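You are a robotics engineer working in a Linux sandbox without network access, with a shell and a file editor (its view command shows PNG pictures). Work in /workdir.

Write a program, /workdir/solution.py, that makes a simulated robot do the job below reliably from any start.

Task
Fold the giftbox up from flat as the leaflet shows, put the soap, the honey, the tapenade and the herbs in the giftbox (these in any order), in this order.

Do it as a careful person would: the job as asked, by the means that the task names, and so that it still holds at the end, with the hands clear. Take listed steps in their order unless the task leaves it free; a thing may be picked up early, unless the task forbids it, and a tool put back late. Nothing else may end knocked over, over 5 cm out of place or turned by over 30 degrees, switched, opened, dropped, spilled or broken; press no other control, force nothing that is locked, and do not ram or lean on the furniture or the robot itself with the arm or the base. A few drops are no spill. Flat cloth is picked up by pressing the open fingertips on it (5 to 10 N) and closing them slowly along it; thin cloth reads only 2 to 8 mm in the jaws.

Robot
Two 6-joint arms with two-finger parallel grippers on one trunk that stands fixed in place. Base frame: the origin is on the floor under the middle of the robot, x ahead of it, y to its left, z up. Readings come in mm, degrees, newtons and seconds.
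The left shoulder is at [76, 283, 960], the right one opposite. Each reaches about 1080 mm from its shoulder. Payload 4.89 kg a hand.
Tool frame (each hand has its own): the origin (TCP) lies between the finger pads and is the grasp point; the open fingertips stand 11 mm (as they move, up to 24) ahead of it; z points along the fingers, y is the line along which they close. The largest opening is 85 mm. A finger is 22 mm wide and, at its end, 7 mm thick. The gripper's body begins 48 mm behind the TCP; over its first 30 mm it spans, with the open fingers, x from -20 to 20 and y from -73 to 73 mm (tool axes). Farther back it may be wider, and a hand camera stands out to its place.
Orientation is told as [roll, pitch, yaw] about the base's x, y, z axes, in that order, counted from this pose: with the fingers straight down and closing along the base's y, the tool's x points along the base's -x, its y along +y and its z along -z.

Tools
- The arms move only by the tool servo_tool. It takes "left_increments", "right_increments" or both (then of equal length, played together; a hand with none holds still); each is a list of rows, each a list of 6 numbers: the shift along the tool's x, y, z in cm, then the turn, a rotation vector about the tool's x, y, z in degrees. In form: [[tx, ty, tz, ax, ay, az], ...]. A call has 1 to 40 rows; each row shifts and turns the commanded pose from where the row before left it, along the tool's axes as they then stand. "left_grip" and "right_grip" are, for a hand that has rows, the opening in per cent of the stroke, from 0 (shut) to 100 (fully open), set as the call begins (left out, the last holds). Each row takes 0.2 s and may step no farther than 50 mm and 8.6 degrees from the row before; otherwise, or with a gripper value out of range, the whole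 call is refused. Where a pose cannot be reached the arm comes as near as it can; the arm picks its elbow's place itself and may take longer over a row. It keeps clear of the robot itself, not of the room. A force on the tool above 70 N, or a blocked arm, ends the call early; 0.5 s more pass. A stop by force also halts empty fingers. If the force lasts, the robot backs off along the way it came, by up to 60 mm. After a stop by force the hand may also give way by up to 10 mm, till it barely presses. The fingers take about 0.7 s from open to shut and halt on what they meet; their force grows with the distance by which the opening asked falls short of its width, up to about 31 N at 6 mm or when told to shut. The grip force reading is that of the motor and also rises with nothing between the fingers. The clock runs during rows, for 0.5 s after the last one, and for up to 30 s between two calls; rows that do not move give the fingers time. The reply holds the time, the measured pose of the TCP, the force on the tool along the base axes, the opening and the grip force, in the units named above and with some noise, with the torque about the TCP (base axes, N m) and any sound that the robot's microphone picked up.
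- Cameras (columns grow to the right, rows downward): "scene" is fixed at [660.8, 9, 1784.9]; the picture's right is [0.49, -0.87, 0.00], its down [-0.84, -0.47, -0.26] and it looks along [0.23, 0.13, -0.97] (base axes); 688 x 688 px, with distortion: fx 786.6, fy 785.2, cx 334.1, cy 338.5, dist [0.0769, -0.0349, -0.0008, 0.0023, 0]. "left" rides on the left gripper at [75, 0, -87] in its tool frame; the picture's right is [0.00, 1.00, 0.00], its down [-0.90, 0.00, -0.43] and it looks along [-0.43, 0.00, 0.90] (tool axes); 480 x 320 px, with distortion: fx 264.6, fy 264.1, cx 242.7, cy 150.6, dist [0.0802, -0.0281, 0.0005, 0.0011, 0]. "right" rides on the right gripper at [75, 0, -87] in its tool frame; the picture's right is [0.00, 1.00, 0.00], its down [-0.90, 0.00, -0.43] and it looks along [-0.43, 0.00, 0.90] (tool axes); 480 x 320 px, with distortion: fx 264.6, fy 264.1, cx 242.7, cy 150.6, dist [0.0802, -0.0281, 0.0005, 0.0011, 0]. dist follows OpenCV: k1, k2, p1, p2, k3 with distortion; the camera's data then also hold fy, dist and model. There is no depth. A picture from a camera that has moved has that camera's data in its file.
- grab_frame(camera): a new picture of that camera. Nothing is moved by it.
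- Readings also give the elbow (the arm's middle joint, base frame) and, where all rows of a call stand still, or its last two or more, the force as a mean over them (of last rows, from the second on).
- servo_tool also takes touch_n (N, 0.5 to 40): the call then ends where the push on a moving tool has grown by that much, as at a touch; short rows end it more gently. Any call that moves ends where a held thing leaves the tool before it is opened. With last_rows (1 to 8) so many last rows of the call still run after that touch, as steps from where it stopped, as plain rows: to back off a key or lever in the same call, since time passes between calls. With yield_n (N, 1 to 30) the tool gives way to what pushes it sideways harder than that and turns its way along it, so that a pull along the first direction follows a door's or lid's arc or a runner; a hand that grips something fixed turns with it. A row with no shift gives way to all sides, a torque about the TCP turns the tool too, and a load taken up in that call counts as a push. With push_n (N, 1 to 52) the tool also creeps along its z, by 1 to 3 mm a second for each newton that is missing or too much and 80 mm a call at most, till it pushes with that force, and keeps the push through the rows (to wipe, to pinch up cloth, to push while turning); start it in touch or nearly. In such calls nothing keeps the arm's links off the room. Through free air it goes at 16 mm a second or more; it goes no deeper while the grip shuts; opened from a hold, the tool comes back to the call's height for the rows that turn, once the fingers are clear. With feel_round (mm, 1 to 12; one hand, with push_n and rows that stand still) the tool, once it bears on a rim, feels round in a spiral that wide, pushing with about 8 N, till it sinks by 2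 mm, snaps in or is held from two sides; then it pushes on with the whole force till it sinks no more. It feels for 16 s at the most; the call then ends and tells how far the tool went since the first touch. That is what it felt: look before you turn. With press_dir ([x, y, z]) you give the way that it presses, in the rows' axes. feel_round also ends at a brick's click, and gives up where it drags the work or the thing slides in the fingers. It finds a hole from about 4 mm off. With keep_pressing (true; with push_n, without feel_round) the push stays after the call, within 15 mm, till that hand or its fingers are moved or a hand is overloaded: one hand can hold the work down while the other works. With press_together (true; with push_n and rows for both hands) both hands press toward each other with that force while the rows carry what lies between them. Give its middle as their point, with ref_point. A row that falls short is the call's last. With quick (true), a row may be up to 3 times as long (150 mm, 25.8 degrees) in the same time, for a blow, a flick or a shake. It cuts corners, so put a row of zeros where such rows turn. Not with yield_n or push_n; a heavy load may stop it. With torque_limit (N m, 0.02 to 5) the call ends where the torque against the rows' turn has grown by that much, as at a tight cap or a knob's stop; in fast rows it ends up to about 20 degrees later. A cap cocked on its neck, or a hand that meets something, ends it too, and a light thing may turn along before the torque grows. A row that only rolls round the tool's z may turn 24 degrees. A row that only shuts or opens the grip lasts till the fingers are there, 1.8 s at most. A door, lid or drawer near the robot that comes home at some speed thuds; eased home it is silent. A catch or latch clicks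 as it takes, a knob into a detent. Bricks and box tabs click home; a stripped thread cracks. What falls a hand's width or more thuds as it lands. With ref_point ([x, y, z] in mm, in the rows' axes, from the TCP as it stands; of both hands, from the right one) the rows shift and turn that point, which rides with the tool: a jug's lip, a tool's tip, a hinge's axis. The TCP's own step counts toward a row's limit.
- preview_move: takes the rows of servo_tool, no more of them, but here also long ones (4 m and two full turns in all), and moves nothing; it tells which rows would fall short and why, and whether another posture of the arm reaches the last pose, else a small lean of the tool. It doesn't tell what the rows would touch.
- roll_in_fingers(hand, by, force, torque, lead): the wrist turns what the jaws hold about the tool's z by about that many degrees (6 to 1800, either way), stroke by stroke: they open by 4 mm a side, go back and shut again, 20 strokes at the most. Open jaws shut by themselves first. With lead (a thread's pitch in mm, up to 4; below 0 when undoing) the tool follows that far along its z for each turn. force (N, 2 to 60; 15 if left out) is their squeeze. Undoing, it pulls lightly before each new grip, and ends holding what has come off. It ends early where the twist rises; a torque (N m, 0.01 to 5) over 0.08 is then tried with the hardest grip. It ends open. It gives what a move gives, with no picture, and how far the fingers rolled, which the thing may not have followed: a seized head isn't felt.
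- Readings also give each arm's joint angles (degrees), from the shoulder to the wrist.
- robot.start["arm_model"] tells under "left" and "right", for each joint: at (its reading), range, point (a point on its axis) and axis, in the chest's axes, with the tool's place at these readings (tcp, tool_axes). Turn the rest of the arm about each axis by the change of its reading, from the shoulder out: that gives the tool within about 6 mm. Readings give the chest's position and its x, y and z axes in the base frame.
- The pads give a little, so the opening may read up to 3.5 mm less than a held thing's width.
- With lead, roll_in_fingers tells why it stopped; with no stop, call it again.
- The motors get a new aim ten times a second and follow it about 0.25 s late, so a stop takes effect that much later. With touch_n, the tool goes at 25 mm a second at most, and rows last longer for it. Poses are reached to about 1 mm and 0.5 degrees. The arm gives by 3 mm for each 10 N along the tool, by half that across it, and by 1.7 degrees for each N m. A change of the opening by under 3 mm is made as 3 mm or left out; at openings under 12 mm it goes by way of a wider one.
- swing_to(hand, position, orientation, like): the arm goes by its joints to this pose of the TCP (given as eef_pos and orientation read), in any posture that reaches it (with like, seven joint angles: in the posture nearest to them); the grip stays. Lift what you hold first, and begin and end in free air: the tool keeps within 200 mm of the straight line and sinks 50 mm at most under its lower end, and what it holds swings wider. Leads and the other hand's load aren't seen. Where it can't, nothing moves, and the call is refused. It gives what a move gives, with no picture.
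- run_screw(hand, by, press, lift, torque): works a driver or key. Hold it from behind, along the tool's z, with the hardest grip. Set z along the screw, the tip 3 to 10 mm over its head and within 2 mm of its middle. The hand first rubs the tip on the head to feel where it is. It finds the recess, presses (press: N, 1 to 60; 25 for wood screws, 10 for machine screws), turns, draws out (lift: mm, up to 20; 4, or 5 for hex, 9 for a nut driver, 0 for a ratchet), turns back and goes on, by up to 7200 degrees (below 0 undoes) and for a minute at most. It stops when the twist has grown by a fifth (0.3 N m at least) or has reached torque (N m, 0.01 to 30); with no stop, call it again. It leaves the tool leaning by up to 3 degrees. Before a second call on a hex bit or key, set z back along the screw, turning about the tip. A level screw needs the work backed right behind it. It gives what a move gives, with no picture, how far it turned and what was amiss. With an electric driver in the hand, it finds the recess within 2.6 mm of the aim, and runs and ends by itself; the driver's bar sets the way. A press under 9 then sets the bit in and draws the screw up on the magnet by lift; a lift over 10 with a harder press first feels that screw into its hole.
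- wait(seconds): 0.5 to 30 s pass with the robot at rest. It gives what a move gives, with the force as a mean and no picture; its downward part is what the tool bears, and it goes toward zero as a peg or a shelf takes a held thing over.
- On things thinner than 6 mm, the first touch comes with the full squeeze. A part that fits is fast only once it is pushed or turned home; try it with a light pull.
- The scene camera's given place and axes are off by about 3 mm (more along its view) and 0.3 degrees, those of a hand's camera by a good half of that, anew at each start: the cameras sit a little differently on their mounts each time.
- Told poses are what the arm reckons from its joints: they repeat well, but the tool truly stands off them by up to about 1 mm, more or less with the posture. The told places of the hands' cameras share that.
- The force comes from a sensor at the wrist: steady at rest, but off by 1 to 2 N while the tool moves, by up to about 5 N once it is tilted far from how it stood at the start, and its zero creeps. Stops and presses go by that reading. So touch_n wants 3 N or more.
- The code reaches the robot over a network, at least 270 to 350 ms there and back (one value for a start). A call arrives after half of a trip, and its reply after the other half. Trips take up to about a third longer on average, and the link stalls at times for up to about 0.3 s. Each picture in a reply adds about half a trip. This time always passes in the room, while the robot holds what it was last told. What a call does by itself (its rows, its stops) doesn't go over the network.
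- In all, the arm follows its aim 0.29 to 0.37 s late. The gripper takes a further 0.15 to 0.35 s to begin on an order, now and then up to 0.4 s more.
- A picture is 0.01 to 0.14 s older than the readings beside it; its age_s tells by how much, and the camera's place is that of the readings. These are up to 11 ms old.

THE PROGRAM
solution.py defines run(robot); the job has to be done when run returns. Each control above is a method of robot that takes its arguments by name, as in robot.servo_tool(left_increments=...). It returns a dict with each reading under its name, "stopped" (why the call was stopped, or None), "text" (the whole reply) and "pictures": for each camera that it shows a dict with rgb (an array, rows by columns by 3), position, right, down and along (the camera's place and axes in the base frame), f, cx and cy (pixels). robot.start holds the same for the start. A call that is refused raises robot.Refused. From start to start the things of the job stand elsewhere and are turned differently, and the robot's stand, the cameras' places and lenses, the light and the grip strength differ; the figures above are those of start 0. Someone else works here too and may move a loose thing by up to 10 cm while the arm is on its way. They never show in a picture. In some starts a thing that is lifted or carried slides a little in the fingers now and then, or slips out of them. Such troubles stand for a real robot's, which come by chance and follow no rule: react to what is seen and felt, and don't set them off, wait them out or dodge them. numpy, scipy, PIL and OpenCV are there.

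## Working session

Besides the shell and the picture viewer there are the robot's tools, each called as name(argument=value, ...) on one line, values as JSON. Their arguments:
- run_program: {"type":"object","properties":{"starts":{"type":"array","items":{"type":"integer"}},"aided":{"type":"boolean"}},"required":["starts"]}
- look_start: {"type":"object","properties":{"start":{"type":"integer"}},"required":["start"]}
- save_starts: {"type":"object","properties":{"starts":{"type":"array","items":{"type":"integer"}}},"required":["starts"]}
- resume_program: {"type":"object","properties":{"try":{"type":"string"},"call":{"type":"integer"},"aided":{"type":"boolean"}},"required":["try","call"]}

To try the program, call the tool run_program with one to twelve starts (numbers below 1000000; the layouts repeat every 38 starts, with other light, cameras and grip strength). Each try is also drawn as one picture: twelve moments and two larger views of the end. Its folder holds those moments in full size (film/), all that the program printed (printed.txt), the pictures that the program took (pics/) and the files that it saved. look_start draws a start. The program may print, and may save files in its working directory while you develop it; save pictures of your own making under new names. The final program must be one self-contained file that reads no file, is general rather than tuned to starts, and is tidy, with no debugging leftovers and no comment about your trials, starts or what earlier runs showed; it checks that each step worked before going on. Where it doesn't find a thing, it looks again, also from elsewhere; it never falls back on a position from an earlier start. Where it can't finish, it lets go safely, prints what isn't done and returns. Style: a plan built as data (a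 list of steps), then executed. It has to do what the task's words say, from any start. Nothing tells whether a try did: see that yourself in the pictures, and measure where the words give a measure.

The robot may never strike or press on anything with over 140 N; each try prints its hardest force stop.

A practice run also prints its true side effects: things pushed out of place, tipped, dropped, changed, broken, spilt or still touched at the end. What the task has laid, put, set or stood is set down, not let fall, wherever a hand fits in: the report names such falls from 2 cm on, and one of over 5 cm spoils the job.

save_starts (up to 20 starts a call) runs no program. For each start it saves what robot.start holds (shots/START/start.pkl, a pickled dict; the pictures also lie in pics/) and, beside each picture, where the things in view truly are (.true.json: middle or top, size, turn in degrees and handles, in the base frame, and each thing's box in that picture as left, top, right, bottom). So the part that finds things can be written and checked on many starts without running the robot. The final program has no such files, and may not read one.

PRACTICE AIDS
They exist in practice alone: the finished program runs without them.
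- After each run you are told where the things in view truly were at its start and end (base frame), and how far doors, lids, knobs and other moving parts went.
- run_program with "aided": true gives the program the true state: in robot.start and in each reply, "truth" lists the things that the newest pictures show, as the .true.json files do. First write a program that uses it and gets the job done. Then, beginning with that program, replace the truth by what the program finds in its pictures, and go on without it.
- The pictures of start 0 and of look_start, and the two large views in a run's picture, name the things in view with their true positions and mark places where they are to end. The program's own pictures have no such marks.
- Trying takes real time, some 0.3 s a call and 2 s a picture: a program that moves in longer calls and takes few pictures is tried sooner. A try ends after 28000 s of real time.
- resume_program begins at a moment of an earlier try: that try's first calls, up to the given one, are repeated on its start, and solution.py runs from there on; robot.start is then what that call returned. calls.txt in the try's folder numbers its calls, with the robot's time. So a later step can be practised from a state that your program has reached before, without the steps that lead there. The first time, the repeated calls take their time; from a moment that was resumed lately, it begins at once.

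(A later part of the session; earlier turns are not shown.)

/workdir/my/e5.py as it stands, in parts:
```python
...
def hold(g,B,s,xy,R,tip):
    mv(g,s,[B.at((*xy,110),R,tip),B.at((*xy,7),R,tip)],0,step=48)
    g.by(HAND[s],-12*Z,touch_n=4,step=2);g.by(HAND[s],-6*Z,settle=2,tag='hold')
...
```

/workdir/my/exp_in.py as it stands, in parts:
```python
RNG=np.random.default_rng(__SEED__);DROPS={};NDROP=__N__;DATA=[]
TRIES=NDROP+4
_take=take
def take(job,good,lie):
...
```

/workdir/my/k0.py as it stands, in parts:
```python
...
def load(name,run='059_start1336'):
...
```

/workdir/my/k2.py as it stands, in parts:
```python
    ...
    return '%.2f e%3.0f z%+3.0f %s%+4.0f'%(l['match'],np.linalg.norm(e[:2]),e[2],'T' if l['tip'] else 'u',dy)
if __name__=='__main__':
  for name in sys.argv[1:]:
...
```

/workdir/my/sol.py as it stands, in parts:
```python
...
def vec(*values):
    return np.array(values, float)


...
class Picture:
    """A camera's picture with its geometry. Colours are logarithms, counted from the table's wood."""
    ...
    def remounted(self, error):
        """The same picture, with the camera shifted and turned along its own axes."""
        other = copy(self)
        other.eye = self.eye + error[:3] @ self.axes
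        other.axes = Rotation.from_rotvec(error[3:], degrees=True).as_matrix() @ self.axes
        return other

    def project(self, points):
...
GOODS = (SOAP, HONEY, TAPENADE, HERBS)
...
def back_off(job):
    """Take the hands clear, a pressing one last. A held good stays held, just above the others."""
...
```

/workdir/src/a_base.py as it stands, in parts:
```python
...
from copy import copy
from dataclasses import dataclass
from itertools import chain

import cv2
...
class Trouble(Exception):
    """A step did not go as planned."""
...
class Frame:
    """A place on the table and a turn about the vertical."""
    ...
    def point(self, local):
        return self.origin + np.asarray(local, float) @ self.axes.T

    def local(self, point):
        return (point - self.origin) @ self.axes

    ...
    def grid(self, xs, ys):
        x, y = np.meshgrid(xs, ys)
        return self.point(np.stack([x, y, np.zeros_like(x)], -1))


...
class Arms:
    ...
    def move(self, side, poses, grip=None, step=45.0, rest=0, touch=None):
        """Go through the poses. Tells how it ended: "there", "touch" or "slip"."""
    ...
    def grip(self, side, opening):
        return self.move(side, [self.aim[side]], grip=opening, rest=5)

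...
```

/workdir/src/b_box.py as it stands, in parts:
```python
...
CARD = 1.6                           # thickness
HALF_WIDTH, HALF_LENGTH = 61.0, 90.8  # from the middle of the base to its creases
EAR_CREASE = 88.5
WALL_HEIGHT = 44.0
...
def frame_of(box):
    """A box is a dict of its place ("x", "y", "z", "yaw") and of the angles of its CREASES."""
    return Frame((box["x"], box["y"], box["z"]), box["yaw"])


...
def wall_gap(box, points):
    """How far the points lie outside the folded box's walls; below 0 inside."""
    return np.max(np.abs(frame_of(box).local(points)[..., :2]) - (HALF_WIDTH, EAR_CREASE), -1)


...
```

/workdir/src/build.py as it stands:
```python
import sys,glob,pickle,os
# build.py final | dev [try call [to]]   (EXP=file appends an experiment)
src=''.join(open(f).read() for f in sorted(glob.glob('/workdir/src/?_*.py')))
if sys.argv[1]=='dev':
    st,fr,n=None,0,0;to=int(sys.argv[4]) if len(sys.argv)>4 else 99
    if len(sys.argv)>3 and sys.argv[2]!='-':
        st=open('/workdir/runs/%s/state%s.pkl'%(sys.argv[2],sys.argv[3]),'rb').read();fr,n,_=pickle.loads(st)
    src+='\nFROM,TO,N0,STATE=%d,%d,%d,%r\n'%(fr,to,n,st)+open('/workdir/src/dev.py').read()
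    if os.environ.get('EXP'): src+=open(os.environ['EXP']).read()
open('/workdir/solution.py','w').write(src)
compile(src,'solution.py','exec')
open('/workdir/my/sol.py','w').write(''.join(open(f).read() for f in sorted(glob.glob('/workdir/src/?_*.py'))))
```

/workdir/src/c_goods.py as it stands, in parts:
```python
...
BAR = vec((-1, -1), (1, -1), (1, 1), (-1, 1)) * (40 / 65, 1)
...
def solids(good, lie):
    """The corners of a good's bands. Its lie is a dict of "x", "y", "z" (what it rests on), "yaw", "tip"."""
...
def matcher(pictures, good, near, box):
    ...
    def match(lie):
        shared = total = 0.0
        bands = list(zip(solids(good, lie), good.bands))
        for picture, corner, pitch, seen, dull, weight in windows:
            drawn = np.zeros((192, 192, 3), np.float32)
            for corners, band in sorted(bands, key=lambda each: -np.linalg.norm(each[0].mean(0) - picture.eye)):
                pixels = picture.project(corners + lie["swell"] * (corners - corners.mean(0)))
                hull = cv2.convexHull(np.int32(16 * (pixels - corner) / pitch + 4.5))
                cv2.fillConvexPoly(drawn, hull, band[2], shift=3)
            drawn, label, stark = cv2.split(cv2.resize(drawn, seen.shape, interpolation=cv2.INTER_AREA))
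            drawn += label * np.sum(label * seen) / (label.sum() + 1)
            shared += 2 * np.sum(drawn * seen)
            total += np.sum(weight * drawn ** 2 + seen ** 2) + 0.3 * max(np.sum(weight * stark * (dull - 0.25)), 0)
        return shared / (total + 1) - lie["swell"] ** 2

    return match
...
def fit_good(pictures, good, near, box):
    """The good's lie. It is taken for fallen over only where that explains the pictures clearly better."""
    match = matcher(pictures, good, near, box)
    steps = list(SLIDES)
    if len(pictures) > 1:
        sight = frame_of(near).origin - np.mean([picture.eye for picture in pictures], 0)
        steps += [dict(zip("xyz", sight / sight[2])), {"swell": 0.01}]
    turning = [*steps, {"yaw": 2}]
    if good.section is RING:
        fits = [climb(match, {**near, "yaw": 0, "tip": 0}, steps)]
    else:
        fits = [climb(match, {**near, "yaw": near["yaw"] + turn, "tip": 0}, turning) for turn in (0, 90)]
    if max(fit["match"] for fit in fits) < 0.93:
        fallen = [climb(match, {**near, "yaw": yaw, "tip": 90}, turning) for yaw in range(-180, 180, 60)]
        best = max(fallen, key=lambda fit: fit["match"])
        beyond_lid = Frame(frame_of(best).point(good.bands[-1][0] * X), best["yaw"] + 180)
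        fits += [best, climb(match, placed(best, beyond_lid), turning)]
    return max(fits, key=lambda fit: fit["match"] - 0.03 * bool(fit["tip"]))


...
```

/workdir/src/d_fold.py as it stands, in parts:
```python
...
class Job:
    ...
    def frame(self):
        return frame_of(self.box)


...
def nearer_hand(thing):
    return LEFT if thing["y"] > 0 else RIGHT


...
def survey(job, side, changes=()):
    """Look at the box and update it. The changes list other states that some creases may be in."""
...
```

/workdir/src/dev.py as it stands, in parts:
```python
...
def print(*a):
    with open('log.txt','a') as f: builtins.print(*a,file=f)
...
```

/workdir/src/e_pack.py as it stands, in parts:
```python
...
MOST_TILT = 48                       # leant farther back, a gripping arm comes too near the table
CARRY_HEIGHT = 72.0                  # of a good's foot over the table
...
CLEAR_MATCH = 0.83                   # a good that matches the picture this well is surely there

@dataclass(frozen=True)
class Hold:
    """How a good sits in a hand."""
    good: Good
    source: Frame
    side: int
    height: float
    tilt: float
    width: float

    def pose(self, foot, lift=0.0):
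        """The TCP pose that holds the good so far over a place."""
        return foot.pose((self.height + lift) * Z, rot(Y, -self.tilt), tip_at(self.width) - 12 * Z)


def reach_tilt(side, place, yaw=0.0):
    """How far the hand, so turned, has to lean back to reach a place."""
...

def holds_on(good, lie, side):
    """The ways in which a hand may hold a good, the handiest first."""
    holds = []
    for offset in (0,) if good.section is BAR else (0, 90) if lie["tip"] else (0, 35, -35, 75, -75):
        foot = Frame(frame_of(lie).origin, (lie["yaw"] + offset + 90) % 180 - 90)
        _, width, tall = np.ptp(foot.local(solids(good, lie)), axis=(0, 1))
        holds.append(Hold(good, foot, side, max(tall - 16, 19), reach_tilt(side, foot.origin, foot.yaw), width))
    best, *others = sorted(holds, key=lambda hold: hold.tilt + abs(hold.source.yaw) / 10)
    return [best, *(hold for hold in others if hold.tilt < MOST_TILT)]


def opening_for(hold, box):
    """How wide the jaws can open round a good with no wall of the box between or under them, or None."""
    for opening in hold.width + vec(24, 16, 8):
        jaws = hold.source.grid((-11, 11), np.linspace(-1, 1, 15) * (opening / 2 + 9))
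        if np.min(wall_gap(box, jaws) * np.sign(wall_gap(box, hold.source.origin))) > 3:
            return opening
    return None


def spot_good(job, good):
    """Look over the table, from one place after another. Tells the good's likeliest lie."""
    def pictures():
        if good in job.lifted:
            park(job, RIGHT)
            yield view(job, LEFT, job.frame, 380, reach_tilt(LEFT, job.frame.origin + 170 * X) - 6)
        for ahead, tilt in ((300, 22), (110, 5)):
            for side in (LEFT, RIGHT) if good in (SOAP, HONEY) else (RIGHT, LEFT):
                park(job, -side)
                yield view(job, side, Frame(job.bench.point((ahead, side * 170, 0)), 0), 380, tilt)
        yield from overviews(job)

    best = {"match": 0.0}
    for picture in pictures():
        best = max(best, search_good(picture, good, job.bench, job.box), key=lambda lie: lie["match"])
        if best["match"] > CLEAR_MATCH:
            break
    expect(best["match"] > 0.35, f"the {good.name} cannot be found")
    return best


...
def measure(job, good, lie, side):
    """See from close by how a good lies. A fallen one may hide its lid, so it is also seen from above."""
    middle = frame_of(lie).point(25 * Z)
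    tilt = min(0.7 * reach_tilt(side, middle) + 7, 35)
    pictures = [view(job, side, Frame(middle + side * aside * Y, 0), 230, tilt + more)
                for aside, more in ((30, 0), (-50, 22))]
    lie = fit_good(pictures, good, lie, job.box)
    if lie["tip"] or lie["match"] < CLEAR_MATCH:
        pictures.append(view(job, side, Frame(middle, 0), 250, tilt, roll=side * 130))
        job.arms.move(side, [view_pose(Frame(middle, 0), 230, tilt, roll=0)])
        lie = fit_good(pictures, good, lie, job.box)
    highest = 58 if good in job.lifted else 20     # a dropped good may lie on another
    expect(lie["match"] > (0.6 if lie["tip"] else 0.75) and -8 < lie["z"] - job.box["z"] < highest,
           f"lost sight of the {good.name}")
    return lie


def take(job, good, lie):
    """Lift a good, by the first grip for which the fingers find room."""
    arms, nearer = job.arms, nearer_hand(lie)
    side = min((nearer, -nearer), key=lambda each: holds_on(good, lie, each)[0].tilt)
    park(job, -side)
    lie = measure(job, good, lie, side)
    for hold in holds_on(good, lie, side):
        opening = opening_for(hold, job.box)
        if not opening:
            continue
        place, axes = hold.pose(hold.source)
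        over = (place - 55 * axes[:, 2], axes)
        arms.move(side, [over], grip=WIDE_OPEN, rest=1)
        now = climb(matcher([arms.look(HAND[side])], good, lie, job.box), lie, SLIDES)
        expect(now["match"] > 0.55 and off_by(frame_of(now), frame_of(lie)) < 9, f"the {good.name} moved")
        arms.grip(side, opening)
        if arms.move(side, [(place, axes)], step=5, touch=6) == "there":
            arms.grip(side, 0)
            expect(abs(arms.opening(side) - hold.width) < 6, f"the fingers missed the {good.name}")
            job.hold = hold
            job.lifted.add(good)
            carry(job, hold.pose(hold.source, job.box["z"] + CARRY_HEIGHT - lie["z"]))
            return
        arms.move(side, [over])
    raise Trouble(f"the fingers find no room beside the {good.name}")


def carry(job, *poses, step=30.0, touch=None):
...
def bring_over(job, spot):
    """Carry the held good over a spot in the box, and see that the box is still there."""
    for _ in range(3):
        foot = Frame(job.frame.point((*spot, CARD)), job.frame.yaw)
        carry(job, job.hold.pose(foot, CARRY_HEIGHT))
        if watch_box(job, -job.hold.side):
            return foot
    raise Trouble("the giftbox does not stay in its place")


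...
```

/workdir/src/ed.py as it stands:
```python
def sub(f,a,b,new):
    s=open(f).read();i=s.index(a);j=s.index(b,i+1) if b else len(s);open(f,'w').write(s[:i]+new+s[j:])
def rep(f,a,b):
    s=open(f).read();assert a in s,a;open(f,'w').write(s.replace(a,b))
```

```bash
cd /workdir/runs && ls -la 068_start4009 | head -20; grep -v "JOINT\|^ \.\|SURVEY\|^Trouble\|WATCH\|FIT1.*\[10[6-9]" 068_start4009/log.txt | cut -c1-120
```

```text
total 34664
drwxr-xr-x   4 agent agent     4096 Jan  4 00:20 .
drwxr-xr-x 121 agent agent     4096 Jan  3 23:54 ..
-rw-r--r--   1 agent agent    19177 Jan  1  1970 calls.txt
-rw-r--r--   1 agent agent 10963510 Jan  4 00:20 data_herbs.pkl
-rw-r--r--   1 agent agent  7682435 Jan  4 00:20 data_honey.pkl
-rw-r--r--   1 agent agent  6113445 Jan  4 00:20 data_soap.pkl
-rw-r--r--   1 agent agent  8382510 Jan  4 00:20 data_tapenade.pkl
drwxr-xr-x   2 agent agent     4096 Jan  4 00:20 film
-rw-r--r--   1 agent agent  1359959 Jan  1  1970 film.png
-rw-r--r--   1 agent agent    47674 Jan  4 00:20 log.txt
drwxr-xr-x   2 agent agent    20480 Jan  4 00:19 pics
-rw-r--r--   1 agent agent        0 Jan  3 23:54 printed.txt
-rw-r--r--   1 agent agent    69439 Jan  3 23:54 solution.py
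-rw-r--r--   1 agent agent      704 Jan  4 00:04 state227.pkl
-rw-r--r--   1 agent agent      704 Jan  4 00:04 state247.pkl
-rw-r--r--   1 agent agent      705 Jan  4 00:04 state258.pkl
-rw-r--r--   1 agent agent      705 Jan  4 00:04 state269.pkl
-rw-r--r--   1 agent agent      705 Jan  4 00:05 state280.pkl
-rw-r--r--   1 agent agent      705 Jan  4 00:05 state291.pkl
STEP 17 put the soap in the giftbox call 227 t 0
  FIT1 soap [914.6 247.5 773. ] yaw 13 tip 0 m 0.98 ERR [-0.4 -0.5  0. ] 13.0 0
  FIT2 soap [914.8 248.  772.5] yaw 13 tip 0 m 0.99 ERR [-0.2  0.  -0.5] 13.0 0
  TROUBLE Trouble('TEST DROP at [48.5 39.5]')
STEP 17 put the soap in the giftbox call 247 t 579.9
  FIT1 soap [731.7  87.2 773. ] yaw -178 tip 90 m 0.96 ERR [ 1.7 -0.8  6. ] 3.0 90
  FIT1 soap [918.4 228.1 773. ] yaw -61 tip 0 m 0.60 ERR [188.4 140.1   6. ] 3.0 90
  FIT1 soap [959.2 274.5 773. ] yaw 120 tip 0 m 0.10 ERR [229.2 186.5   6. ] 3.0 90
  FIT1 soap [ 927.4 -183.4  773. ] yaw 54 tip 0 m 0.29 ERR [ 197.4 -271.4    6. ] 3.0 90
  FIT2 soap [738.4  87.3 770. ] yaw -178 tip 0 m 0.95 ERR [ 8.4 -0.7  3. ] 3.0 90
  TROUBLE Trouble('the fingers find no room beside the soap')
STEP 17 put the soap in the giftbox call 258 t 597.4
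  FIT1 soap [730.7  87.2 773. ] yaw -1 tip 90 m 0.96 ERR [ 0.7 -0.8  6. ] 3.0 90
  FIT1 soap [991.2 270.4 773. ] yaw 122 tip 0 m 0.17 ERR [261.2 182.4   6. ] 3.0 90
  FIT1 soap [906.3 223.2 773. ] yaw -68 tip 0 m 0.73 ERR [176.3 135.2   6. ] 3.0 90
  FIT1 soap [ 928.9 -186.4  773. ] yaw 53 tip 0 m 0.29 ERR [ 198.9 -274.4    6. ] 3.0 90
  FIT2 soap [738.1  87.3 770.5] yaw 1 tip 0 m 0.95 ERR [ 8.1 -0.7  3.5] 3.0 90
  TROUBLE Trouble('the fingers find no room beside the soap')
STEP 17 put the soap in the giftbox call 269 t 614.9
  FIT1 soap [731.2  87.2 773. ] yaw -180 tip 90 m 0.96 ERR [ 1.2 -0.8  6. ] 3.0 90
  FIT1 soap [977.7 274.4 773. ] yaw 110 tip 0 m 0.18 ERR [247.7 186.4   6. ] 3.0 90
  FIT1 soap [893.2 218.4 773. ] yaw -73 tip 0 m 0.71 ERR [163.2 130.4   6. ] 3.0 90
  FIT1 soap [ 920.9 -180.5  773. ] yaw -120 tip 90 m 0.35 ERR [ 190.9 -268.5    6. ] 3.0 90
  FIT2 soap [738.3  87.2 771. ] yaw -180 tip 0 m 0.95 ERR [ 8.3 -0.8  4. ] 3.0 90
  TROUBLE Trouble('the fingers find no room beside the soap')
STEP 17 put the soap in the giftbox call 280 t 632.3
  FIT1 soap [731.7  87.2 773. ] yaw -180 tip 90 m 0.97 ERR [ 1.7 -0.8  6. ] 3.0 90
  FIT1 soap [969.7 276.5 773. ] yaw 110 tip 0 m 0.08 ERR [239.7 188.5   6. ] 3.0 90
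  FIT1 soap [ 935.4 -189.5  773. ] yaw 54 tip 0 m 0.29 ERR [ 205.4 -277.5    6. ] 3.0 90
  FIT1 soap [897.3 220.2 773. ] yaw 105 tip 0 m 0.71 ERR [167.3 132.2   6. ] 3.0 90
  FIT2 soap [737.8  87.2 771. ] yaw 2 tip 0 m 0.94 ERR [ 7.8 -0.8  4. ] 3.0 90
  TROUBLE Trouble('the fingers find no room beside the soap')
STEP 17 put the soap in the giftbox call 291 t 649.7
  FIT1 soap [731.7  87.2 773. ] yaw -179 tip 90 m 0.96 ERR [ 1.7 -0.8  6. ] 3.0 90
  FIT1 soap [902.9 221.5 773. ] yaw -236 tip 90 m 0.43 ERR [172.9 133.5   6. ] 3.0 90
  FIT1 soap [ 926.9 -185.4  773. ] yaw 53 tip 0 m 0.32 ERR [ 196.9 -273.4    6. ] 3.0 90
  FIT1 soap [960.6 253.4 773. ] yaw -59 tip 90 m 0.19 ERR [230.6 165.4   6. ] 3.0 90
  FIT2 soap [738.6  87.7 770.5] yaw -179 tip 0 m 0.94 ERR [ 8.6 -0.3  3.5] 3.0 90
  TROUBLE Trouble('the fingers find no room beside the soap')
STEP 17 put the soap in the giftbox call 302 t 669.1
  FIT1 soap [731.7  87.2 773. ] yaw -178 tip 90 m 0.97 ERR [ 1.7 -0.8  6. ] 3.0 90
  FIT1 soap [897.3 219.2 773. ] yaw -74 tip 0 m 0.73 ERR [167.3 131.2   6. ] 3.0 90
  FIT1 soap [ 914.4 -176.   773. ] yaw 59 tip 90 m 0.37 ERR [ 184.4 -264.     6. ] 3.0 90
  FIT1 soap [992.1 315.5 773. ] yaw -19 tip 0 m 0.11 ERR [262.1 227.5   6. ] 3.0 90
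  FIT2 soap [738.6  87.8 769.5] yaw -178 tip 0 m 0.94 ERR [ 8.6 -0.2  2.5] 3.0 90
  TROUBLE Trouble('the fingers find no room beside the soap')
STEP 17 put the soap in the giftbox call 313 t 686.6
  FIT1 soap [730.7  87.2 773. ] yaw -181 tip 90 m 0.96 ERR [ 0.7 -0.8  6. ] 3.0 90
  FIT1 soap [893.7 219.3 773. ] yaw -76 tip 0 m 0.73 ERR [163.7 131.3   6. ] 3.0 90
  FIT1 soap [ 914.4 -178.9  773. ] yaw -122 tip 90 m 0.40 ERR [ 184.4 -266.9    6. ] 3.0 90
  FIT1 soap [963.2 255.9 773. ] yaw -238 tip 90 m 0.22 ERR [233.2 167.9   6. ] 3.0 90
  FIT2 soap [738.4  87.3 770. ] yaw -178 tip 0 m 0.94 ERR [ 8.4 -0.7  3. ] 3.0 90
  TROUBLE Trouble('the fingers find no room beside the soap')
STEP 18 put the honey in the giftbox call 320 t 698.1
  FIT1 honey [910.5 138.3 773. ] yaw 0 tip 0 m 0.98 ERR [-0.5  0.3  0. ] -2.0 0
  FIT2 honey [911.  138.3 772. ] yaw 0 tip 0 m 0.98 ERR [ 0.   0.3 -1. ] -2.0 0
  TROUBLE Trouble('TEST DROP at [67.8  2. ]')
STEP 18 put the honey in the giftbox call 339 t 734.2
  FIT1 honey [776.   49.7 773. ] yaw 0 tip 0 m 0.96 ERR [-4.  -0.3  8. ] -1.0 90
  FIT1 honey [1050.2  -50.2  773. ] yaw 120 tip 90 m 0.67 ERR [ 270.2 -100.2    8. ] -1.0 90
  FIT1 honey [1051.3   -3.2  773. ] yaw 124 tip 90 m 0.67 ERR [271.3 -53.2   8. ] -1.0 90
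  FIT2 honey [785.9  49.9 755.5] yaw 0 tip 0 m 0.92 ERR [ 5.9 -0.1 -9.5] -1.0 90
  TROUBLE Trouble('lost sight of the honey')
STEP 18 put the honey in the giftbox call 350 t 752.3
  FIT1 honey [776.   49.2 773. ] yaw 0 tip 0 m 0.95 ERR [-4.  -0.8  8. ] -1.0 90
  FIT1 honey [1050.2  -53.2  773. ] yaw 118 tip 90 m 0.67 ERR [ 270.2 -103.2    8. ] -1.0 90
  FIT1 honey [1050.8    3.3  773. ] yaw 122 tip 90 m 0.67 ERR [270.8 -46.7   8. ] -1.0 90
  FIT2 honey [784.6  49.4 757. ] yaw 0 tip 0 m 0.92 ERR [ 4.6 -0.6 -8. ] -1.0 90
  TROUBLE Trouble('lost sight of the honey')
STEP 18 put the honey in the giftbox call 361 t 770.5
  FIT1 honey [776.   49.2 773. ] yaw 0 tip 0 m 0.96 ERR [-4.  -0.8  8. ] -1.0 90
  FIT1 honey [1051.3    3.7  773. ] yaw 120 tip 90 m 0.69 ERR [271.3 -46.3   8. ] -1.0 90
  FIT1 honey [1050.3  -55.2  773. ] yaw 118 tip 90 m 0.67 ERR [ 270.3 -105.2    8. ] -1.0 90
  FIT2 honey [785.6  49.9 756. ] yaw 0 tip 0 m 0.92 ERR [ 5.6 -0.1 -9. ] -1.0 90
  TROUBLE Trouble('lost sight of the honey')
STEP 18 put the honey in the giftbox call 372 t 788.7
  FIT1 honey [776.   49.7 773. ] yaw 0 tip 0 m 0.96 ERR [-4.  -0.3  8. ] -1.0 90
  FIT1 honey [1049.7  -50.2  773. ] yaw 120 tip 90 m 0.67 ERR [ 269.7 -100.2    8. ] -1.0 90
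  FIT1 honey [1051.8    6.3  773. ] yaw 122 tip 90 m 0.67 ERR [271.8 -43.7   8. ] -1.0 90
  FIT2 honey [785.6  49.9 756. ] yaw 0 tip 0 m 0.93 ERR [ 5.6 -0.1 -9. ] -1.0 90
  TROUBLE Trouble('lost sight of the honey')
STEP 18 put the honey in the giftbox call 383 t 807.0
  FIT1 honey [776.   49.2 773. ] yaw 0 tip 0 m 0.95 ERR [-4.  -0.8  8. ] -1.0 90
  FIT1 honey [1050.7  -52.2  773. ] yaw 120 tip 90 m 0.68 ERR [ 270.7 -102.2    8. ] -1.0 90
  FIT1 honey [1051.3   -1.2  773. ] yaw 120 tip 90 m 0.67 ERR [271.3 -51.2   8. ] -1.0 90
  FIT2 honey [784.3  49.8 757.5] yaw 0 tip 0 m 0.92 ERR [ 4.3 -0.2 -7.5] -1.0 90
  TEXT 397 ['heard: thud']
  TROUBLE Trouble('TEST DROP at [ 32.3 -37. ]')
STEP 18 put the honey in the giftbox call 406 t 848.5
  FIT1 honey [760.4  22.6 773. ] yaw 0 tip 0 m 0.84 ERR [-4.6  0.6  6. ] 21.0 90
  FIT2 honey [764.   22.5 762.5] yaw 0 tip 0 m 0.80 ERR [-1.   0.5 -4.5] 21.0 90
  FIT3 honey [763.5  22.5 762.5] yaw 0 tip 0 m 0.80 ERR [-1.5  0.5 -4.5] 21.0 90
  TROUBLE Trouble('the fingers find no room beside the honey')
STEP 18 put the honey in the giftbox call 430 t 896.4
  FIT1 honey [761.4  23.6 773. ] yaw 0 tip 0 m 0.88 ERR [-3.6  1.6  6. ] 21.0 90
  FIT1 honey [689.8 109.  773. ] yaw 0 tip 90 m 0.14 ERR [-75.2  87.    6. ] 21.0 90
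  FIT2 honey [762.2  21.9 764. ] yaw 0 tip 0 m 0.85 ERR [-2.8 -0.1 -3. ] 21.0 90
  TROUBLE Trouble('the fingers find no room beside the honey')
STEP 19 put the tapenade in the giftbox call 447 t 928.5
  FIT1 tapenade [ 935.  -142.2  773. ] yaw 0 tip 0 m 0.92 ERR [-1.  -0.2  0. ] -1.0 0
  FIT2 tapenade [ 935.8 -141.8  771. ] yaw 0 tip 0 m 0.98 ERR [-0.2  0.2 -2. ] -1.0 0
  TROUBLE Trouble('TEST DROP at [ 65.  -94.6]')
STEP 19 put the tapenade in the giftbox call 466 t 964.4
  FIT1 tapenade [831.4 -25.4 773. ] yaw -6 tip 90 m 0.75 ERR [-5.6  2.6 16. ] -16.0 90
  FIT1 tapenade [831.2 -28.8 773. ] yaw -13 tip 90 m 0.75 ERR [-5.8 -0.8 16. ] -16.0 90
  FIT1 tapenade [830.7 -20.4 773. ] yaw -20 tip 90 m 0.84 ERR [-6.3  7.6 16. ] -16.0 90
  FIT2 tapenade [836.1 -27.4 763. ] yaw -15 tip 90 m 0.81 ERR [-0.9  0.6  6. ] -16.0 90
  FIT3 tapenade [837.4 -27.5 762. ] yaw -375 tip 90 m 0.81 ERR [0.4 0.5 5. ] -16.0 90
  TROUBLE Trouble('TEST DROP at [  3.2 -60.6]')
STEP 19 put the tapenade in the giftbox call 495 t 1028.0
  FIT1 tapenade [662.7  25.3 773. ] yaw 15 tip 90 m 0.84 ERR [-37.3 -13.7  15. ] 16.0 90
  FIT1 tapenade [699.9  25.8 773. ] yaw -175 tip 90 m 0.82 ERR [ -0.1 -13.2  15. ] 16.0 90
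  FIT1 tapenade [694.9  54.8 773. ] yaw -163 tip 90 m 0.90 ERR [-5.1 15.8 15. ] 16.0 90
  FIT2 tapenade [700.7  39.6 766. ] yaw -164 tip 90 m 0.88 ERR [0.7 0.6 8. ] 16.0 90
  FIT3 tapenade [699.5  39.1 768. ] yaw -165 tip 90 m 0.85 ERR [-0.5  0.1 10. ] 16.0 90
  TROUBLE Trouble('TEST DROP at [ 14.1 -66.6]')
STEP 19 put the tapenade in the giftbox call 529 t 1098.2
  FIT1 tapenade [718.5 -33.4 773. ] yaw 30 tip 90 m 0.93 ERR [-37.5 -16.4  15. ] 29.0 90
  FIT2 tapenade [756.5 -17.8 765.5] yaw 206 tip 90 m 0.98 ERR [ 0.5 -0.8  7.5] 29.0 90
  FIT3 tapenade [756.  -17.3 765.5] yaw -152 tip 90 m 0.97 ERR [ 0.  -0.3  7.5] 29.0 90
  TROUBLE Trouble('TEST DROP at [ 53.3 -88.2]')
STEP 19 put the tapenade in the giftbox call 552 t 1150.7
  FIT1 tapenade [818.2 -38.7 773. ] yaw -71 tip 90 m 0.95 ERR [ 19.2  -5.7 -27. ] -63.0 84
  FIT2 tapenade [795.5 -30.8 811. ] yaw -68 tip 90 m 0.95 ERR [-3.5  2.2 11. ] -63.0 84
  FIT3 tapenade [797. -31. 809.] yaw -70 tip 90 m 0.93 ERR [-2.  2.  9.] -63.0 84
  TROUBLE Trouble('the fingers find no room beside the tapenade')
STEP 19 put the tapenade in the giftbox call 567 t 1183.9
  FIT1 tapenade [818.2 -38.2 773. ] yaw -70 tip 90 m 0.95 ERR [ 19.2  -5.2 -27. ] -63.0 84
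  FIT2 tapenade [795.  -31.4 812. ] yaw -68 tip 90 m 0.95 ERR [-4.   1.6 12. ] -63.0 84
  FIT3 tapenade [797.  -31.5 810. ] yaw -70 tip 90 m 0.93 ERR [-2.   1.5 10. ] -63.0 84
  TROUBLE Trouble('the fingers find no room beside the tapenade')
STEP 19 put the tapenade in the giftbox call 582 t 1216.7
  FIT1 tapenade [818.2 -38.7 773. ] yaw -70 tip 90 m 0.95 ERR [ 19.2  -5.7 -27. ] -63.0 84
  FIT2 tapenade [795.5 -30.9 811. ] yaw -68 tip 90 m 0.95 ERR [-3.5  2.1 11. ] -63.0 84
  FIT3 tapenade [797.4 -31.  809.5] yaw -71 tip 90 m 0.93 ERR [-1.6  2.   9.5] -63.0 84
  TROUBLE Trouble('the fingers find no room beside the tapenade')
STEP 19 put the tapenade in the giftbox call 597 t 1249.7
  FIT1 tapenade [817.2 -38.7 773. ] yaw -71 tip 90 m 0.95 ERR [ 18.2  -5.7 -27. ] -63.0 84
  FIT2 tapenade [795.5 -31.4 811. ] yaw -69 tip 90 m 0.95 ERR [-3.5  1.6 11. ] -63.0 84
  FIT3 tapenade [796.7 -31.5 810. ] yaw -70 tip 90 m 0.93 ERR [-2.3  1.5 10. ] -63.0 84
  TROUBLE Trouble('the fingers find no room beside the tapenade')
STEP 20 put the herbs in the giftbox call 608 t 1277.0
  FIT1 herbs [935.4 -32.7 773. ] yaw 0 tip 0 m 0.97 ERR [-2.6 -0.7  0. ] -1.0 0
  FIT2 herbs [937.2 -31.7 772. ] yaw 0 tip 0 m 0.97 ERR [-0.8  0.3 -1. ] -1.0 0
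  TROUBLE Trouble('TEST DROP at [12.7 18.1]')
STEP 20 put the herbs in the giftbox call 627 t 1312.7
  FIT1 herbs [693.6  81.  773. ] yaw 0 tip 0 m 0.81 ERR [-9.4 -3.   9. ] -72.0 90
  FIT1 herbs [710.9  95.5 773. ] yaw -152 tip 90 m 0.89 ERR [ 7.9 11.5  9. ] -72.0 90
  FIT2 herbs [699.1  86.7 767. ] yaw -76 tip 90 m 0.88 ERR [-3.9  2.7  3. ] -72.0 90
  FIT3 herbs [697.6  86.6 769. ] yaw -76 tip 90 m 0.85 ERR [-5.4  2.6  5. ] -72.0 90
  TROUBLE Trouble('the fingers find no room beside the herbs')
STEP 20 put the herbs in the giftbox call 656 t 1374.0
  FIT1 herbs [693.6  81.  773. ] yaw 0 tip 0 m 0.82 ERR [-9.4 -3.   9. ] -72.0 90
  FIT1 herbs [710.4  96.  773. ] yaw -151 tip 90 m 0.88 ERR [ 7.4 12.   9. ] -72.0 90
  FIT2 herbs [699.2  86.7 767. ] yaw -76 tip 90 m 0.88 ERR [-3.8  2.7  3. ] -72.0 90
  FIT3 herbs [698.5  86.7 767.5] yaw -76 tip 90 m 0.85 ERR [-4.5  2.7  3.5] -72.0 90
  TROUBLE Trouble('the fingers find no room beside the herbs')
STEP 20 put the herbs in the giftbox call 685 t 1435.3
  FIT1 herbs [692.1  80.  773. ] yaw 0 tip 0 m 0.81 ERR [-10.9  -4.    9. ] -72.0 90
  FIT1 herbs [710.9  96.  773. ] yaw -152 tip 90 m 0.88 ERR [ 7.9 12.   9. ] -72.0 90
  FIT2 herbs [698.9  86.8 766.5] yaw -76 tip 90 m 0.88 ERR [-4.1  2.8  2.5] -72.0 90
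  FIT3 herbs [697.4  86.7 768.5] yaw -76 tip 90 m 0.85 ERR [-5.6  2.7  4.5] -72.0 90
  TROUBLE Trouble('the fingers find no room beside the herbs')
STEP 20 put the herbs in the giftbox call 714 t 1496.8
  FIT1 herbs [692.1  80.  773. ] yaw 0 tip 0 m 0.81 ERR [-10.9  -4.    9. ] -72.0 90
  FIT1 herbs [710.4  96.  773. ] yaw -151 tip 90 m 0.89 ERR [ 7.4 12.   9. ] -72.0 90
  FIT2 herbs [699.2  86.7 767. ] yaw -76 tip 90 m 0.88 ERR [-3.8  2.7  3. ] -72.0 90
  FIT3 herbs [699.1  82.  768.5] yaw 104 tip 90 m 0.85 ERR [-3.9 -2.   4.5] -72.0 90
  TROUBLE Trouble('the fingers find no room beside the herbs')
STEP 20 put the herbs in the giftbox call 743 t 1557.9
  FIT1 herbs [691.6  80.  773. ] yaw 0 tip 0 m 0.81 ERR [-11.4  -4.    9. ] -72.0 90
  FIT1 herbs [689.4  73.  773. ] yaw 0 tip 0 m 0.85 ERR [-13.6 -11.    9. ] -72.0 90
  FIT2 herbs [698.3  87.1 769.5] yaw -82 tip 90 m 0.89 ERR [-4.7  3.1  5.5] -72.0 90
  FIT3 herbs [695.2  86.2 772.5] yaw -82 tip 90 m 0.87 ERR [-7.8  2.2  8.5] -72.0 90
  TROUBLE Trouble('the fingers find no room beside the herbs')
STEP 20 put the herbs in the giftbox call 772 t 1620.0
  FIT1 herbs [691.6  79.5 773. ] yaw 0 tip 0 m 0.81 ERR [-11.4  -4.5   9. ] -72.0 90
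  FIT1 herbs [710.4  95.5 773. ] yaw -152 tip 90 m 0.88 ERR [ 7.4 11.5  9. ] -72.0 90
  FIT2 herbs [698.7  86.7 768. ] yaw -76 tip 90 m 0.88 ERR [-4.3  2.7  4. ] -72.0 90
  FIT3 herbs [697.7  86.7 768. ] yaw -76 tip 90 m 0.85 ERR [-5.3  2.7  4. ] -72.0 90
  TROUBLE Trouble('the fingers find no room beside the herbs')
STEP 20 put the herbs in the giftbox call 801 t 1681.6
  FIT1 herbs [691.6  80.  773. ] yaw 0 tip 0 m 0.81 ERR [-11.4  -4.    9. ] -72.0 90
  FIT1 herbs [710.4  96.  773. ] yaw -150 tip 90 m 0.88 ERR [ 7.4 12.   9. ] -72.0 90
  FIT2 herbs [699.7  86.7 767. ] yaw -76 tip 90 m 0.88 ERR [-3.3  2.7  3. ] -72.0 90
  FIT3 herbs [697.2  86.6 769. ] yaw -76 tip 90 m 0.85 ERR [-5.8  2.6  5. ] -72.0 90
  TROUBLE Trouble('the fingers find no room beside the herbs')
Not done: put the soap in the giftbox; put the honey in the giftbox; put the tapenade in the giftbox; put the herbs in t
```

```bash
cd /workdir/my && cat > p0.py <<'E'
import pickle,cv2,numpy as np,sys,glob
import sol
from sol import *
np.set_printoptions(precision=1,suppress=True,linewidth=200)
G={g.name:g for g in GOODS}
def pic(p):
    p=dict(p);p['rgb']=cv2.imdecode(np.frombuffer(p['png'],np.uint8),1)
    P=Picture(p,np.float32(p['wood'])).remounted(np.array(p['mount']));P.rgb=p['rgb'];return P
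def scenes(run):
    """group records by true pose"""
    out=[]
    for g in G:
        for d in pickle.load(open(f'/workdir/runs/{run}/data_{g}.pkl','rb')):
            t=d['truth']
            if t is None: continue
            if not out or out[-1]['good']!=g or np.linalg.norm(np.subtract(out[-1]['truth']['centre'],t['centre']))>4: out.append(dict(good=g,truth=t,box=d['box'],run=run,call=d['call']))
            k='hover' if d['by']=='take' else {1:'search',2:'ab',3:'abt'}.get(len(d['pics']),'more')
            if k not in out[-1]: out[-1][k]=d
    return out
def crop(P,c,size=200,mm=110):
    u=P.project(vec(*c));s=P.focal[0]/np.linalg.norm(vec(*c)-P.eye)*mm/size
    return cv2.warpAffine(P.rgb[...,::-1].copy(),np.array([[s,0,u[0]-s*size/2],[0,s,u[1]-s*size/2]]),(size,size),flags=cv2.INTER_CUBIC|cv2.WARP_INVERSE_MAP)
if __name__=='__main__':
    ims=[]
    for s in scenes(sys.argv[1]):
        if s['truth']['centre'][0]>880: continue
        ps=s.get('search',{'pics':[]})['pics']+s.get('abt',s.get('ab',{'pics':[]}))['pics']
        r=[crop(pic(p),s['truth']['centre'],170,150) for p in ps];r+=[r[0]*0]*(4-len(r));r=np.hstack(r)
        cv2.putText(r,'%s %d'%(s['good'],s['call']),(3,14),0,0.5,(255,255,255),1);ims.append(r)
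    if len(ims)%2: ims.append(ims[0]*0)
    cv2.imwrite('n5.png',np.vstack([np.hstack(ims[i:i+2]) for i in range(0,len(ims),2)]))
E
python3 -W ignore p0.py 068_start4009
```

```text
(no output)
```

View /workdir/my/n5.png

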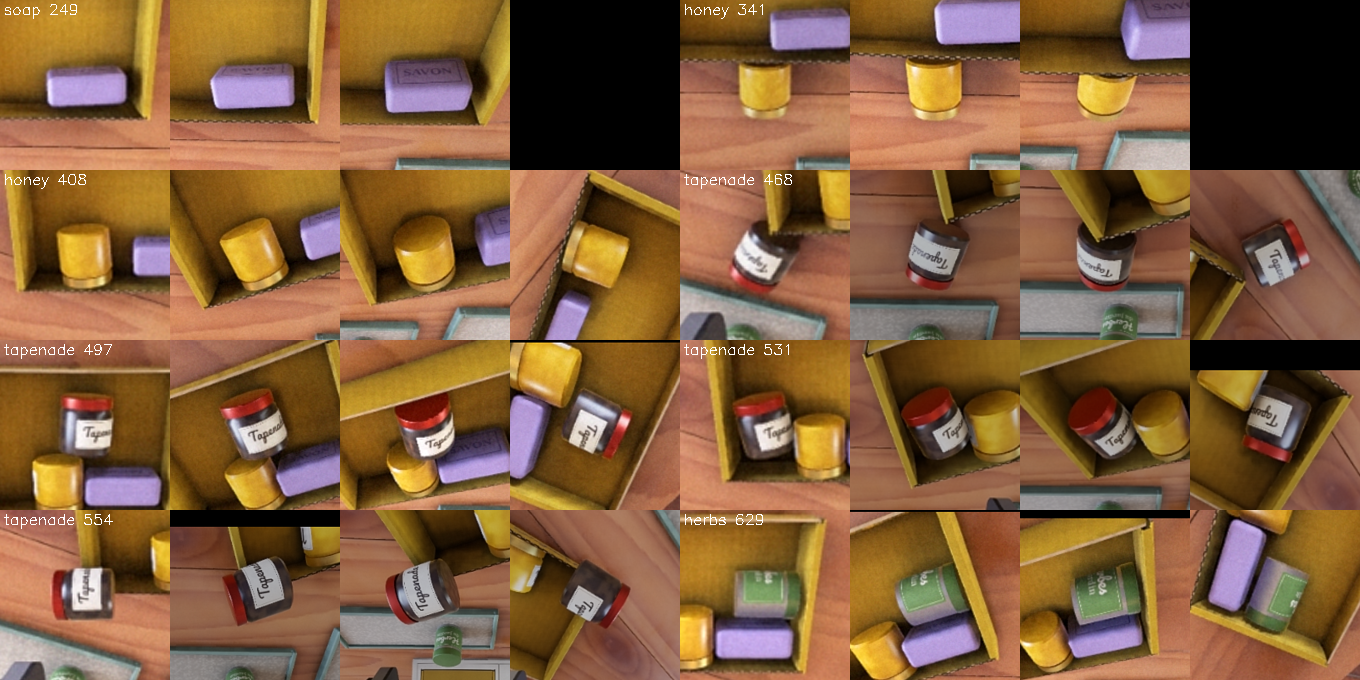

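```bash
cd /workdir/src && python3 - <<'E'
from ed import *
rep('a_base.py','from dataclasses import dataclass\n','from dataclasses import dataclass, replace\n')
rep('c_goods.py','''        return shared / (total + 1) - lie["swell"] ** 2
''','''        sunk = max(box["z"] - 2 - lie["z"], 0)
        return shared / (total + 1) - lie["swell"] ** 2 - 0.02 * sunk
''')
sub('e_pack.py','@dataclass(frozen=True)\nclass Hold','    def pose(self, foot','''@dataclass(frozen=True)
class Hold:
    """How a good sits in a hand."""
    good: Good
    source: Frame
    side: int
    tilt: float
    height: float                    # of the finger pads over the good's foot
    length: float
    width: float                     # between the fingers
    play: float = 24.0               # the jaws come down so much wider open

''')
sub('e_pack.py','def holds_on','def spot_good','''def holds_on(good, lie, side):
    """The ways in which a hand may hold a good, the handiest first."""
    holds = []
    for offset in (0, 90) if lie["tip"] or good.section is BAR else (0, 35, -35, 75, -75):
        foot = Frame(frame_of(lie).origin, (lie["yaw"] + offset + 90) % 180 - 90)
        length, width, tall = np.ptp(foot.local(solids(good, lie)), axis=(0, 1))
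        tilt = reach_tilt(side, foot.origin, foot.yaw)
        holds.append(Hold(good, foot, side, tilt, max(tall - 16, 19), length, width))
    best, *others = sorted(holds, key=lambda hold: (hold.length > HALF_WIDTH, hold.tilt + abs(hold.source.yaw) / 10))
    return [best, *(hold for hold in others if hold.tilt < MOST_TILT)]


def clear_of_walls(hold, box):
    """The hold, narrowed and shifted until no wall of the box stands between or under the jaws, or None."""
    if hold.source.origin[2] + hold.height - box["z"] > WALL_HEIGHT + 18:
        return hold
    gap = wall_gap(box, hold.source.origin)
    play = hold.play if gap > 55 else 14.0
    for shift in sorted(range(-14, 15, 2), key=abs):
        source = Frame(hold.source.point(shift * Y), hold.source.yaw)
        jaws = source.grid((-11, 11), np.linspace(-1, 1, 15) * ((hold.width + play) / 2 + 7))
        if np.min(wall_gap(box, jaws) * np.sign(gap)) > 3.5:
            return replace(hold, source=source, play=play)
    return None


''')
rep('e_pack.py','''    for hold in holds_on(good, lie, side):
        opening = opening_for(hold, job.box)
        if not opening:
            continue
''','''    for hold in filter(None, (clear_of_walls(each, job.box) for each in holds_on(good, lie, side))):
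''')
rep('e_pack.py','arms.grip(side, opening)','arms.grip(side, hold.width + hold.play)')
rep('e_pack.py','''if lie["tip"] or lie["match"] < CLEAR_MATCH:''','''if good in job.lifted or lie["tip"] or lie["match"] < CLEAR_MATCH:''')
rep('e_pack.py','''    for _ in range(3):
        foot = Frame(job.frame.point((*spot, CARD)), job.frame.yaw)
''','''    room = vec(HALF_WIDTH - 6 - job.hold.length / 2, EAR_CREASE - 20 - job.hold.width / 2)
    for _ in range(3):
        foot = Frame(job.frame.point((*np.clip(spot, -room, room), CARD)), job.frame.yaw)
''')
E
python3 build.py dev; cd ../my; cat > p1.py <<'E'
from p0 import *
def err(l,t,g):
    c=solids(g,l).reshape(-1,3);c=(c.max(0)+c.min(0))/2
    e=c-t['centre'];dy=(l['yaw']-t['yaw'])%180-90
    return '%.2f e%3.0f z%+3.0f %s%+4.0f'%(l['match'],np.linalg.norm(e[:2]),e[2],'T' if l['tip'] else 'u',dy)
for run in sys.argv[1:]:
  for s in scenes(run):
    g=G[s['good']];t=s['truth'];out=[]
    if 'ab' not in s: print(g.name,s['call'],'not measured');continue
    l=s['ab']['near'];box=s['ab']['box']
    for k in ('ab','abt'):
        if k in s: l=fit_good([pic(p) for p in s[k]['pics']],g,l,box);out.append(err(l,t,g))
    H=[(h,clear_of_walls(h,box)) for h in holds_on(g,l,nearer_hand(l))]
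    print('%-8s'%g.name,s['call'],'tilt %3d'%t['tilt'],frame_of(box).local(vec(*t['centre'])).round(),' | '.join(out),[('%d:%d'%(h.source.yaw,round(h.source.local(c.source.origin)[1])) if c else None) for h,c in H])
E
python3 -W ignore p1.py 068_start4009
```

```text
soap     230 tilt   0 [221. 203.  21.] 0.99 e  0 z -0 u  +0 ['13:0', '-77:0']
soap     249 tilt  90 [39. 40. 22.] 0.95 e  8 z -4 u  -1 [None, None]
honey    322 tilt   0 [220.  91.  31.] 0.98 e  0 z -1 u  +2 ['0:0', '35:0', '-35:0', '75:0', '-75:0']
honey    341 tilt  90 [91.  3. 22.] 0.90 e  1 z -1 u  +1 ['0:0', '35:-4', '-35:4', '75:-12', '-75:12']
honey    408 tilt  90 [ 36. -37.  24.] 0.80 e  1 z -3 u -21 | 0.80 e  2 z -2 u -21 ['0:0', '35:0', None, None, '-75:-14']
tapenade 449 tilt   0 [ 149. -245.   31.] 0.98 e  0 z -2 u  +1 ['0:0', '35:0', '-35:0', '75:0']
tapenade 468 tilt  90 [  91. -107.   22.] 0.81 e  1 z -2 T  +1 | 0.79 e  1 z -2 T  -2 ['-18:0', '72:0']
tapenade 497 tilt  90 [-16.  11.  24.] 0.87 e  5 z -3 T  +8 | 0.86 e  0 z +1 T  -2 ['14:0', '-76:0']
tapenade 531 tilt  90 [ 19. -57.  23.] 0.98 e  1 z -0 T  -3 | 0.97 e  0 z -0 T  -1 ['28:10', '-62:0']
tapenade 554 tilt  84 [ 54. -86.  68.] 0.95 e  4 z +0 T  -5 | 0.93 e  3 z -2 T  -7 ['20:0', '-70:0']
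herbs    610 tilt   0 [ 185. -131.   33.] 0.97 e  1 z -1 u  +1 ['0:0', '35:0', '75:0', '-35:0']
herbs    629 tilt  90 [ 1. 56. 21.] 0.88 e  5 z +1 T  -4 | 0.85 e  6 z +3 T  -4 [None, '-76:0']
```

```bash
cd /workdir/src && python3 - <<'E'
from ed import *
rep('a_base.py','from itertools import chain\n','from itertools import chain, product\n')
rep('e_pack.py','''    for shift in sorted(range(-14, 15, 2), key=abs):
        source = Frame(hold.source.point(shift * Y), hold.source.yaw)
''','''    for shift in sorted(product(range(-6, 7, 3), range(-14, 15), [0]), key=np.linalg.norm):
        source = Frame(hold.source.point(shift), hold.source.yaw)
''')
rep('e_pack.py','np.sign(gap)) > 3.5','np.sign(gap)) > 4.5')
rep('c_goods.py','''    if max(fit["match"] for fit in fits) < 0.93:''','''    if len(pictures) > 2 or max(fit["match"] for fit in fits) < 0.93:''')
s=open('../my/exp_in.py').read()
a=s.index('_take=take');b=s.index('_look=')
s=s[:a]+'''_take=take;BAD={}
def take(job,good,lie):
    BAD[good]=BAD.get(good,0)+1
    _take(job,good,lie);BAD[good]=0
    if DROPS.setdefault(good.name,0)<NDROP:
        DROPS[good.name]+=1;h=job.hold;p0=job.arms.aim[h.side][0]
        p0=HOME.setdefault(good,p0)
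        p,ax=h.pose(Frame(job.frame.point((*good.spot,CARD)),job.frame.yaw),CARRY_HEIGHT)
        u=vec(*(p0-p)[:2],0);u/=np.linalg.norm(u);d=RNG.uniform(10,140)
        carry(job,(p+d*u,ax))
        job.hold=None;job.arms.move(h.side,[(p,ax)],step=30,grip=h.width+8,rest=3)
        raise Trouble('TEST DROP at %.0f'%d)
HOME={}
def attempt(job,step):
    for tried in range(TRIES):
        try:
            if tried:
                back_off(job)
                if step.arguments and BAD.get(step.arguments[0],0)>=2: return False
                if not job.hold: survey(job,nearer_hand(job.box))
            step.action(job,*step.arguments);return True
        except (Trouble,job.arms.robot.Refused) as trouble: print('Trouble',trouble)
    return False
'''+s[b:]
open('../my/exp_in.py','w').write(s)
E
cat > ../my/mk.sh <<'E'
cd /workdir/src; sed "s/__SEED__/$1/; s/__N__/$2/" ../my/exp_in.py > ../my/exp_tmp.py; EXP=../my/exp_tmp.py python3 build.py dev ${3:-065_start4009} ${4:-227}
E
cat > ../my/lg.sh <<'E'
grep "TROUBLE\|FIT3\|done" /workdir/runs/$1*/log.txt | sed 's/  TROUBLE Trouble//' | cut -c1-130
E
bash ../my/mk.sh 2 3
```

```text
(no output)
```

resume_program(try="065_start4009", call=227, aided=true)

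```text
start 4009: the program ran to its end; ended at 1401 s after 420 calls; force stops 0; side effects: gift soap was dropped, not set down; gift honey was dropped, not set down; gift tapenade was dropped, not set down; gift herbs was dropped, not set down; soap was let fall 6 cm into its place; honey was let fall 7 cm into its place; picture: runs/069_start4009/film.png
truly, at the start (base frame, mm): giftbox middle [731.0, 15.0, 766.0], turned -98.0 degrees; soap middle [915.0, 248.0, 786.0], turned 103.0 degrees; giftbox inside top [735.0, 14.0, 767.0], turned -98.0 degrees; honey middle [911.0, 138.0, 796.0], turned 88.0 degrees; tapenade middle [936.0, -142.0, 796.0], turned -91.0 degrees; herbs middle [938.0, -32.0, 798.0], turned -91.0 degrees; giftbox right inner wall middle [708.0, -145.0, 766.0], turned to 0.0 degrees (shut 90.0, open 0.0); giftbox right wall top middle [712.0, -121.0, 766.0], turned to 0.0 degrees (shut 90.0, open 0.0); giftbox right outer wall middle [715.0, -97.0, 766.0], turned to 0.0 degrees (shut 90.0, open 0.0); giftbox right back ear middle [796.0, -111.0, 766.0], turned to 0.0 degrees (shut 90.0, open 0.0); giftbox right front ear middle [634.0, -88.0, 766.0], turned to 0.0 degrees (shut 90.0, open 0.0); giftbox left front ear middle [666.0, 140.0, 766.0], turned to 0.0 degrees (shut 90.0, open 0.0); giftbox left inner wall middle [754.0, 174.0, 766.0], turned to 0.0 degrees (shut 90.0, open 0.0); giftbox left wall top middle [750.0, 151.0, 766.0], turned to 0.0 degrees (shut 90.0, open 0.0); giftbox left outer wall middle [747.0, 126.0, 766.0], turned to 0.0 degrees (shut 90.0, open 0.0); gift tray middle [937.0, -82.0, 771.0], turned -91.0 degrees
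truly, at the end (base frame, mm): giftbox middle [675.0, 51.0, 766.0], turned 91.0 degrees; soap middle [712.0, 95.0, 799.0], turned 130.0 degrees; giftbox inside top [671.0, 51.0, 767.0], turned 91.0 degrees; honey middle [712.0, 10.0, 790.0], turned 109.0 degrees; tapenade middle [639.0, -1.0, 789.0], turned -180.0 degrees; herbs middle [652.0, 78.0, 786.0], turned -121.0 degrees; giftbox right wall top middle [674.0, 140.0, 810.0], turned to 90.1 degrees (shut 90.0, open 0.0); giftbox left wall top middle [676.0, -37.0, 810.0], turned to 92.1 degrees (shut 90.0, open 0.0); giftbox right back ear middle [639.0, 140.0, 787.0], turned to 89.5 degrees (shut 90.0, open 0.0); giftbox left back ear middle [641.0, -38.0, 787.0], turned to 89.5 degrees (shut 90.0, open 0.0); giftbox right outer wall middle [674.0, 142.0, 788.0], turned to 89.4 degrees (shut 90.0, open 0.0); giftbox left outer wall middle [676.0, -40.0, 788.0], turned to 89.4 degrees (shut 90.0, open 0.0); giftbox right inner wall middle [674.0, 138.0, 788.0], turned to 90.5 degrees (shut 90.0, open 0.0); giftbox left inner wall middle [676.0, -35.0, 788.0], turned to 88.1 degrees (shut 90.0, open 0.0); giftbox left front ear middle [711.0, -37.0, 787.0], turned to 89.5 degrees (shut 90.0, open 0.0); giftbox back wall middle [614.0, 51.0, 788.0], turned to 89.4 degrees (shut 90.0, open 0.0)
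truly, parts that move: giftbox right inner wall turns from 90 (shut) to 0 (open) degrees: 0 at the start, 0 to 90.6 on the way, 90.5 at the end; giftbox right wall top turns from 90 (shut) to 0 (open) degrees: 0 at the start, 0 to 90.1 on the way, 90.1 at the end; giftbox right outer wall turns from 90 (shut) to 0 (open) degrees: 0 at the start, 0 to 89.4 on the way, 89.4 at the end; giftbox right back ear turns from 90 (shut) to 0 (open) degrees: 0 at the start, 0 to 89.5 on the way, 89.5 at the end; giftbox right front ear turns from 90 (shut) to 0 (open) degrees: 0 at the start, 0 to 89.5 on the way, 89.5 at the end; giftbox left front ear turns from 90 (shut) to 0 (open) degrees: 0 at the start, 0 to 89.5 on the way, 89.5 at the end; giftbox left inner wall turns from 90 (shut) to 0 (open) degrees: 0 at the start, 0 to 90 on the way, 88.1 at the end; giftbox left wall top turns from 90 (shut) to 0 (open) degrees: 0 at the start, 0 to 92.1 on the way, 92.1 at the end
```

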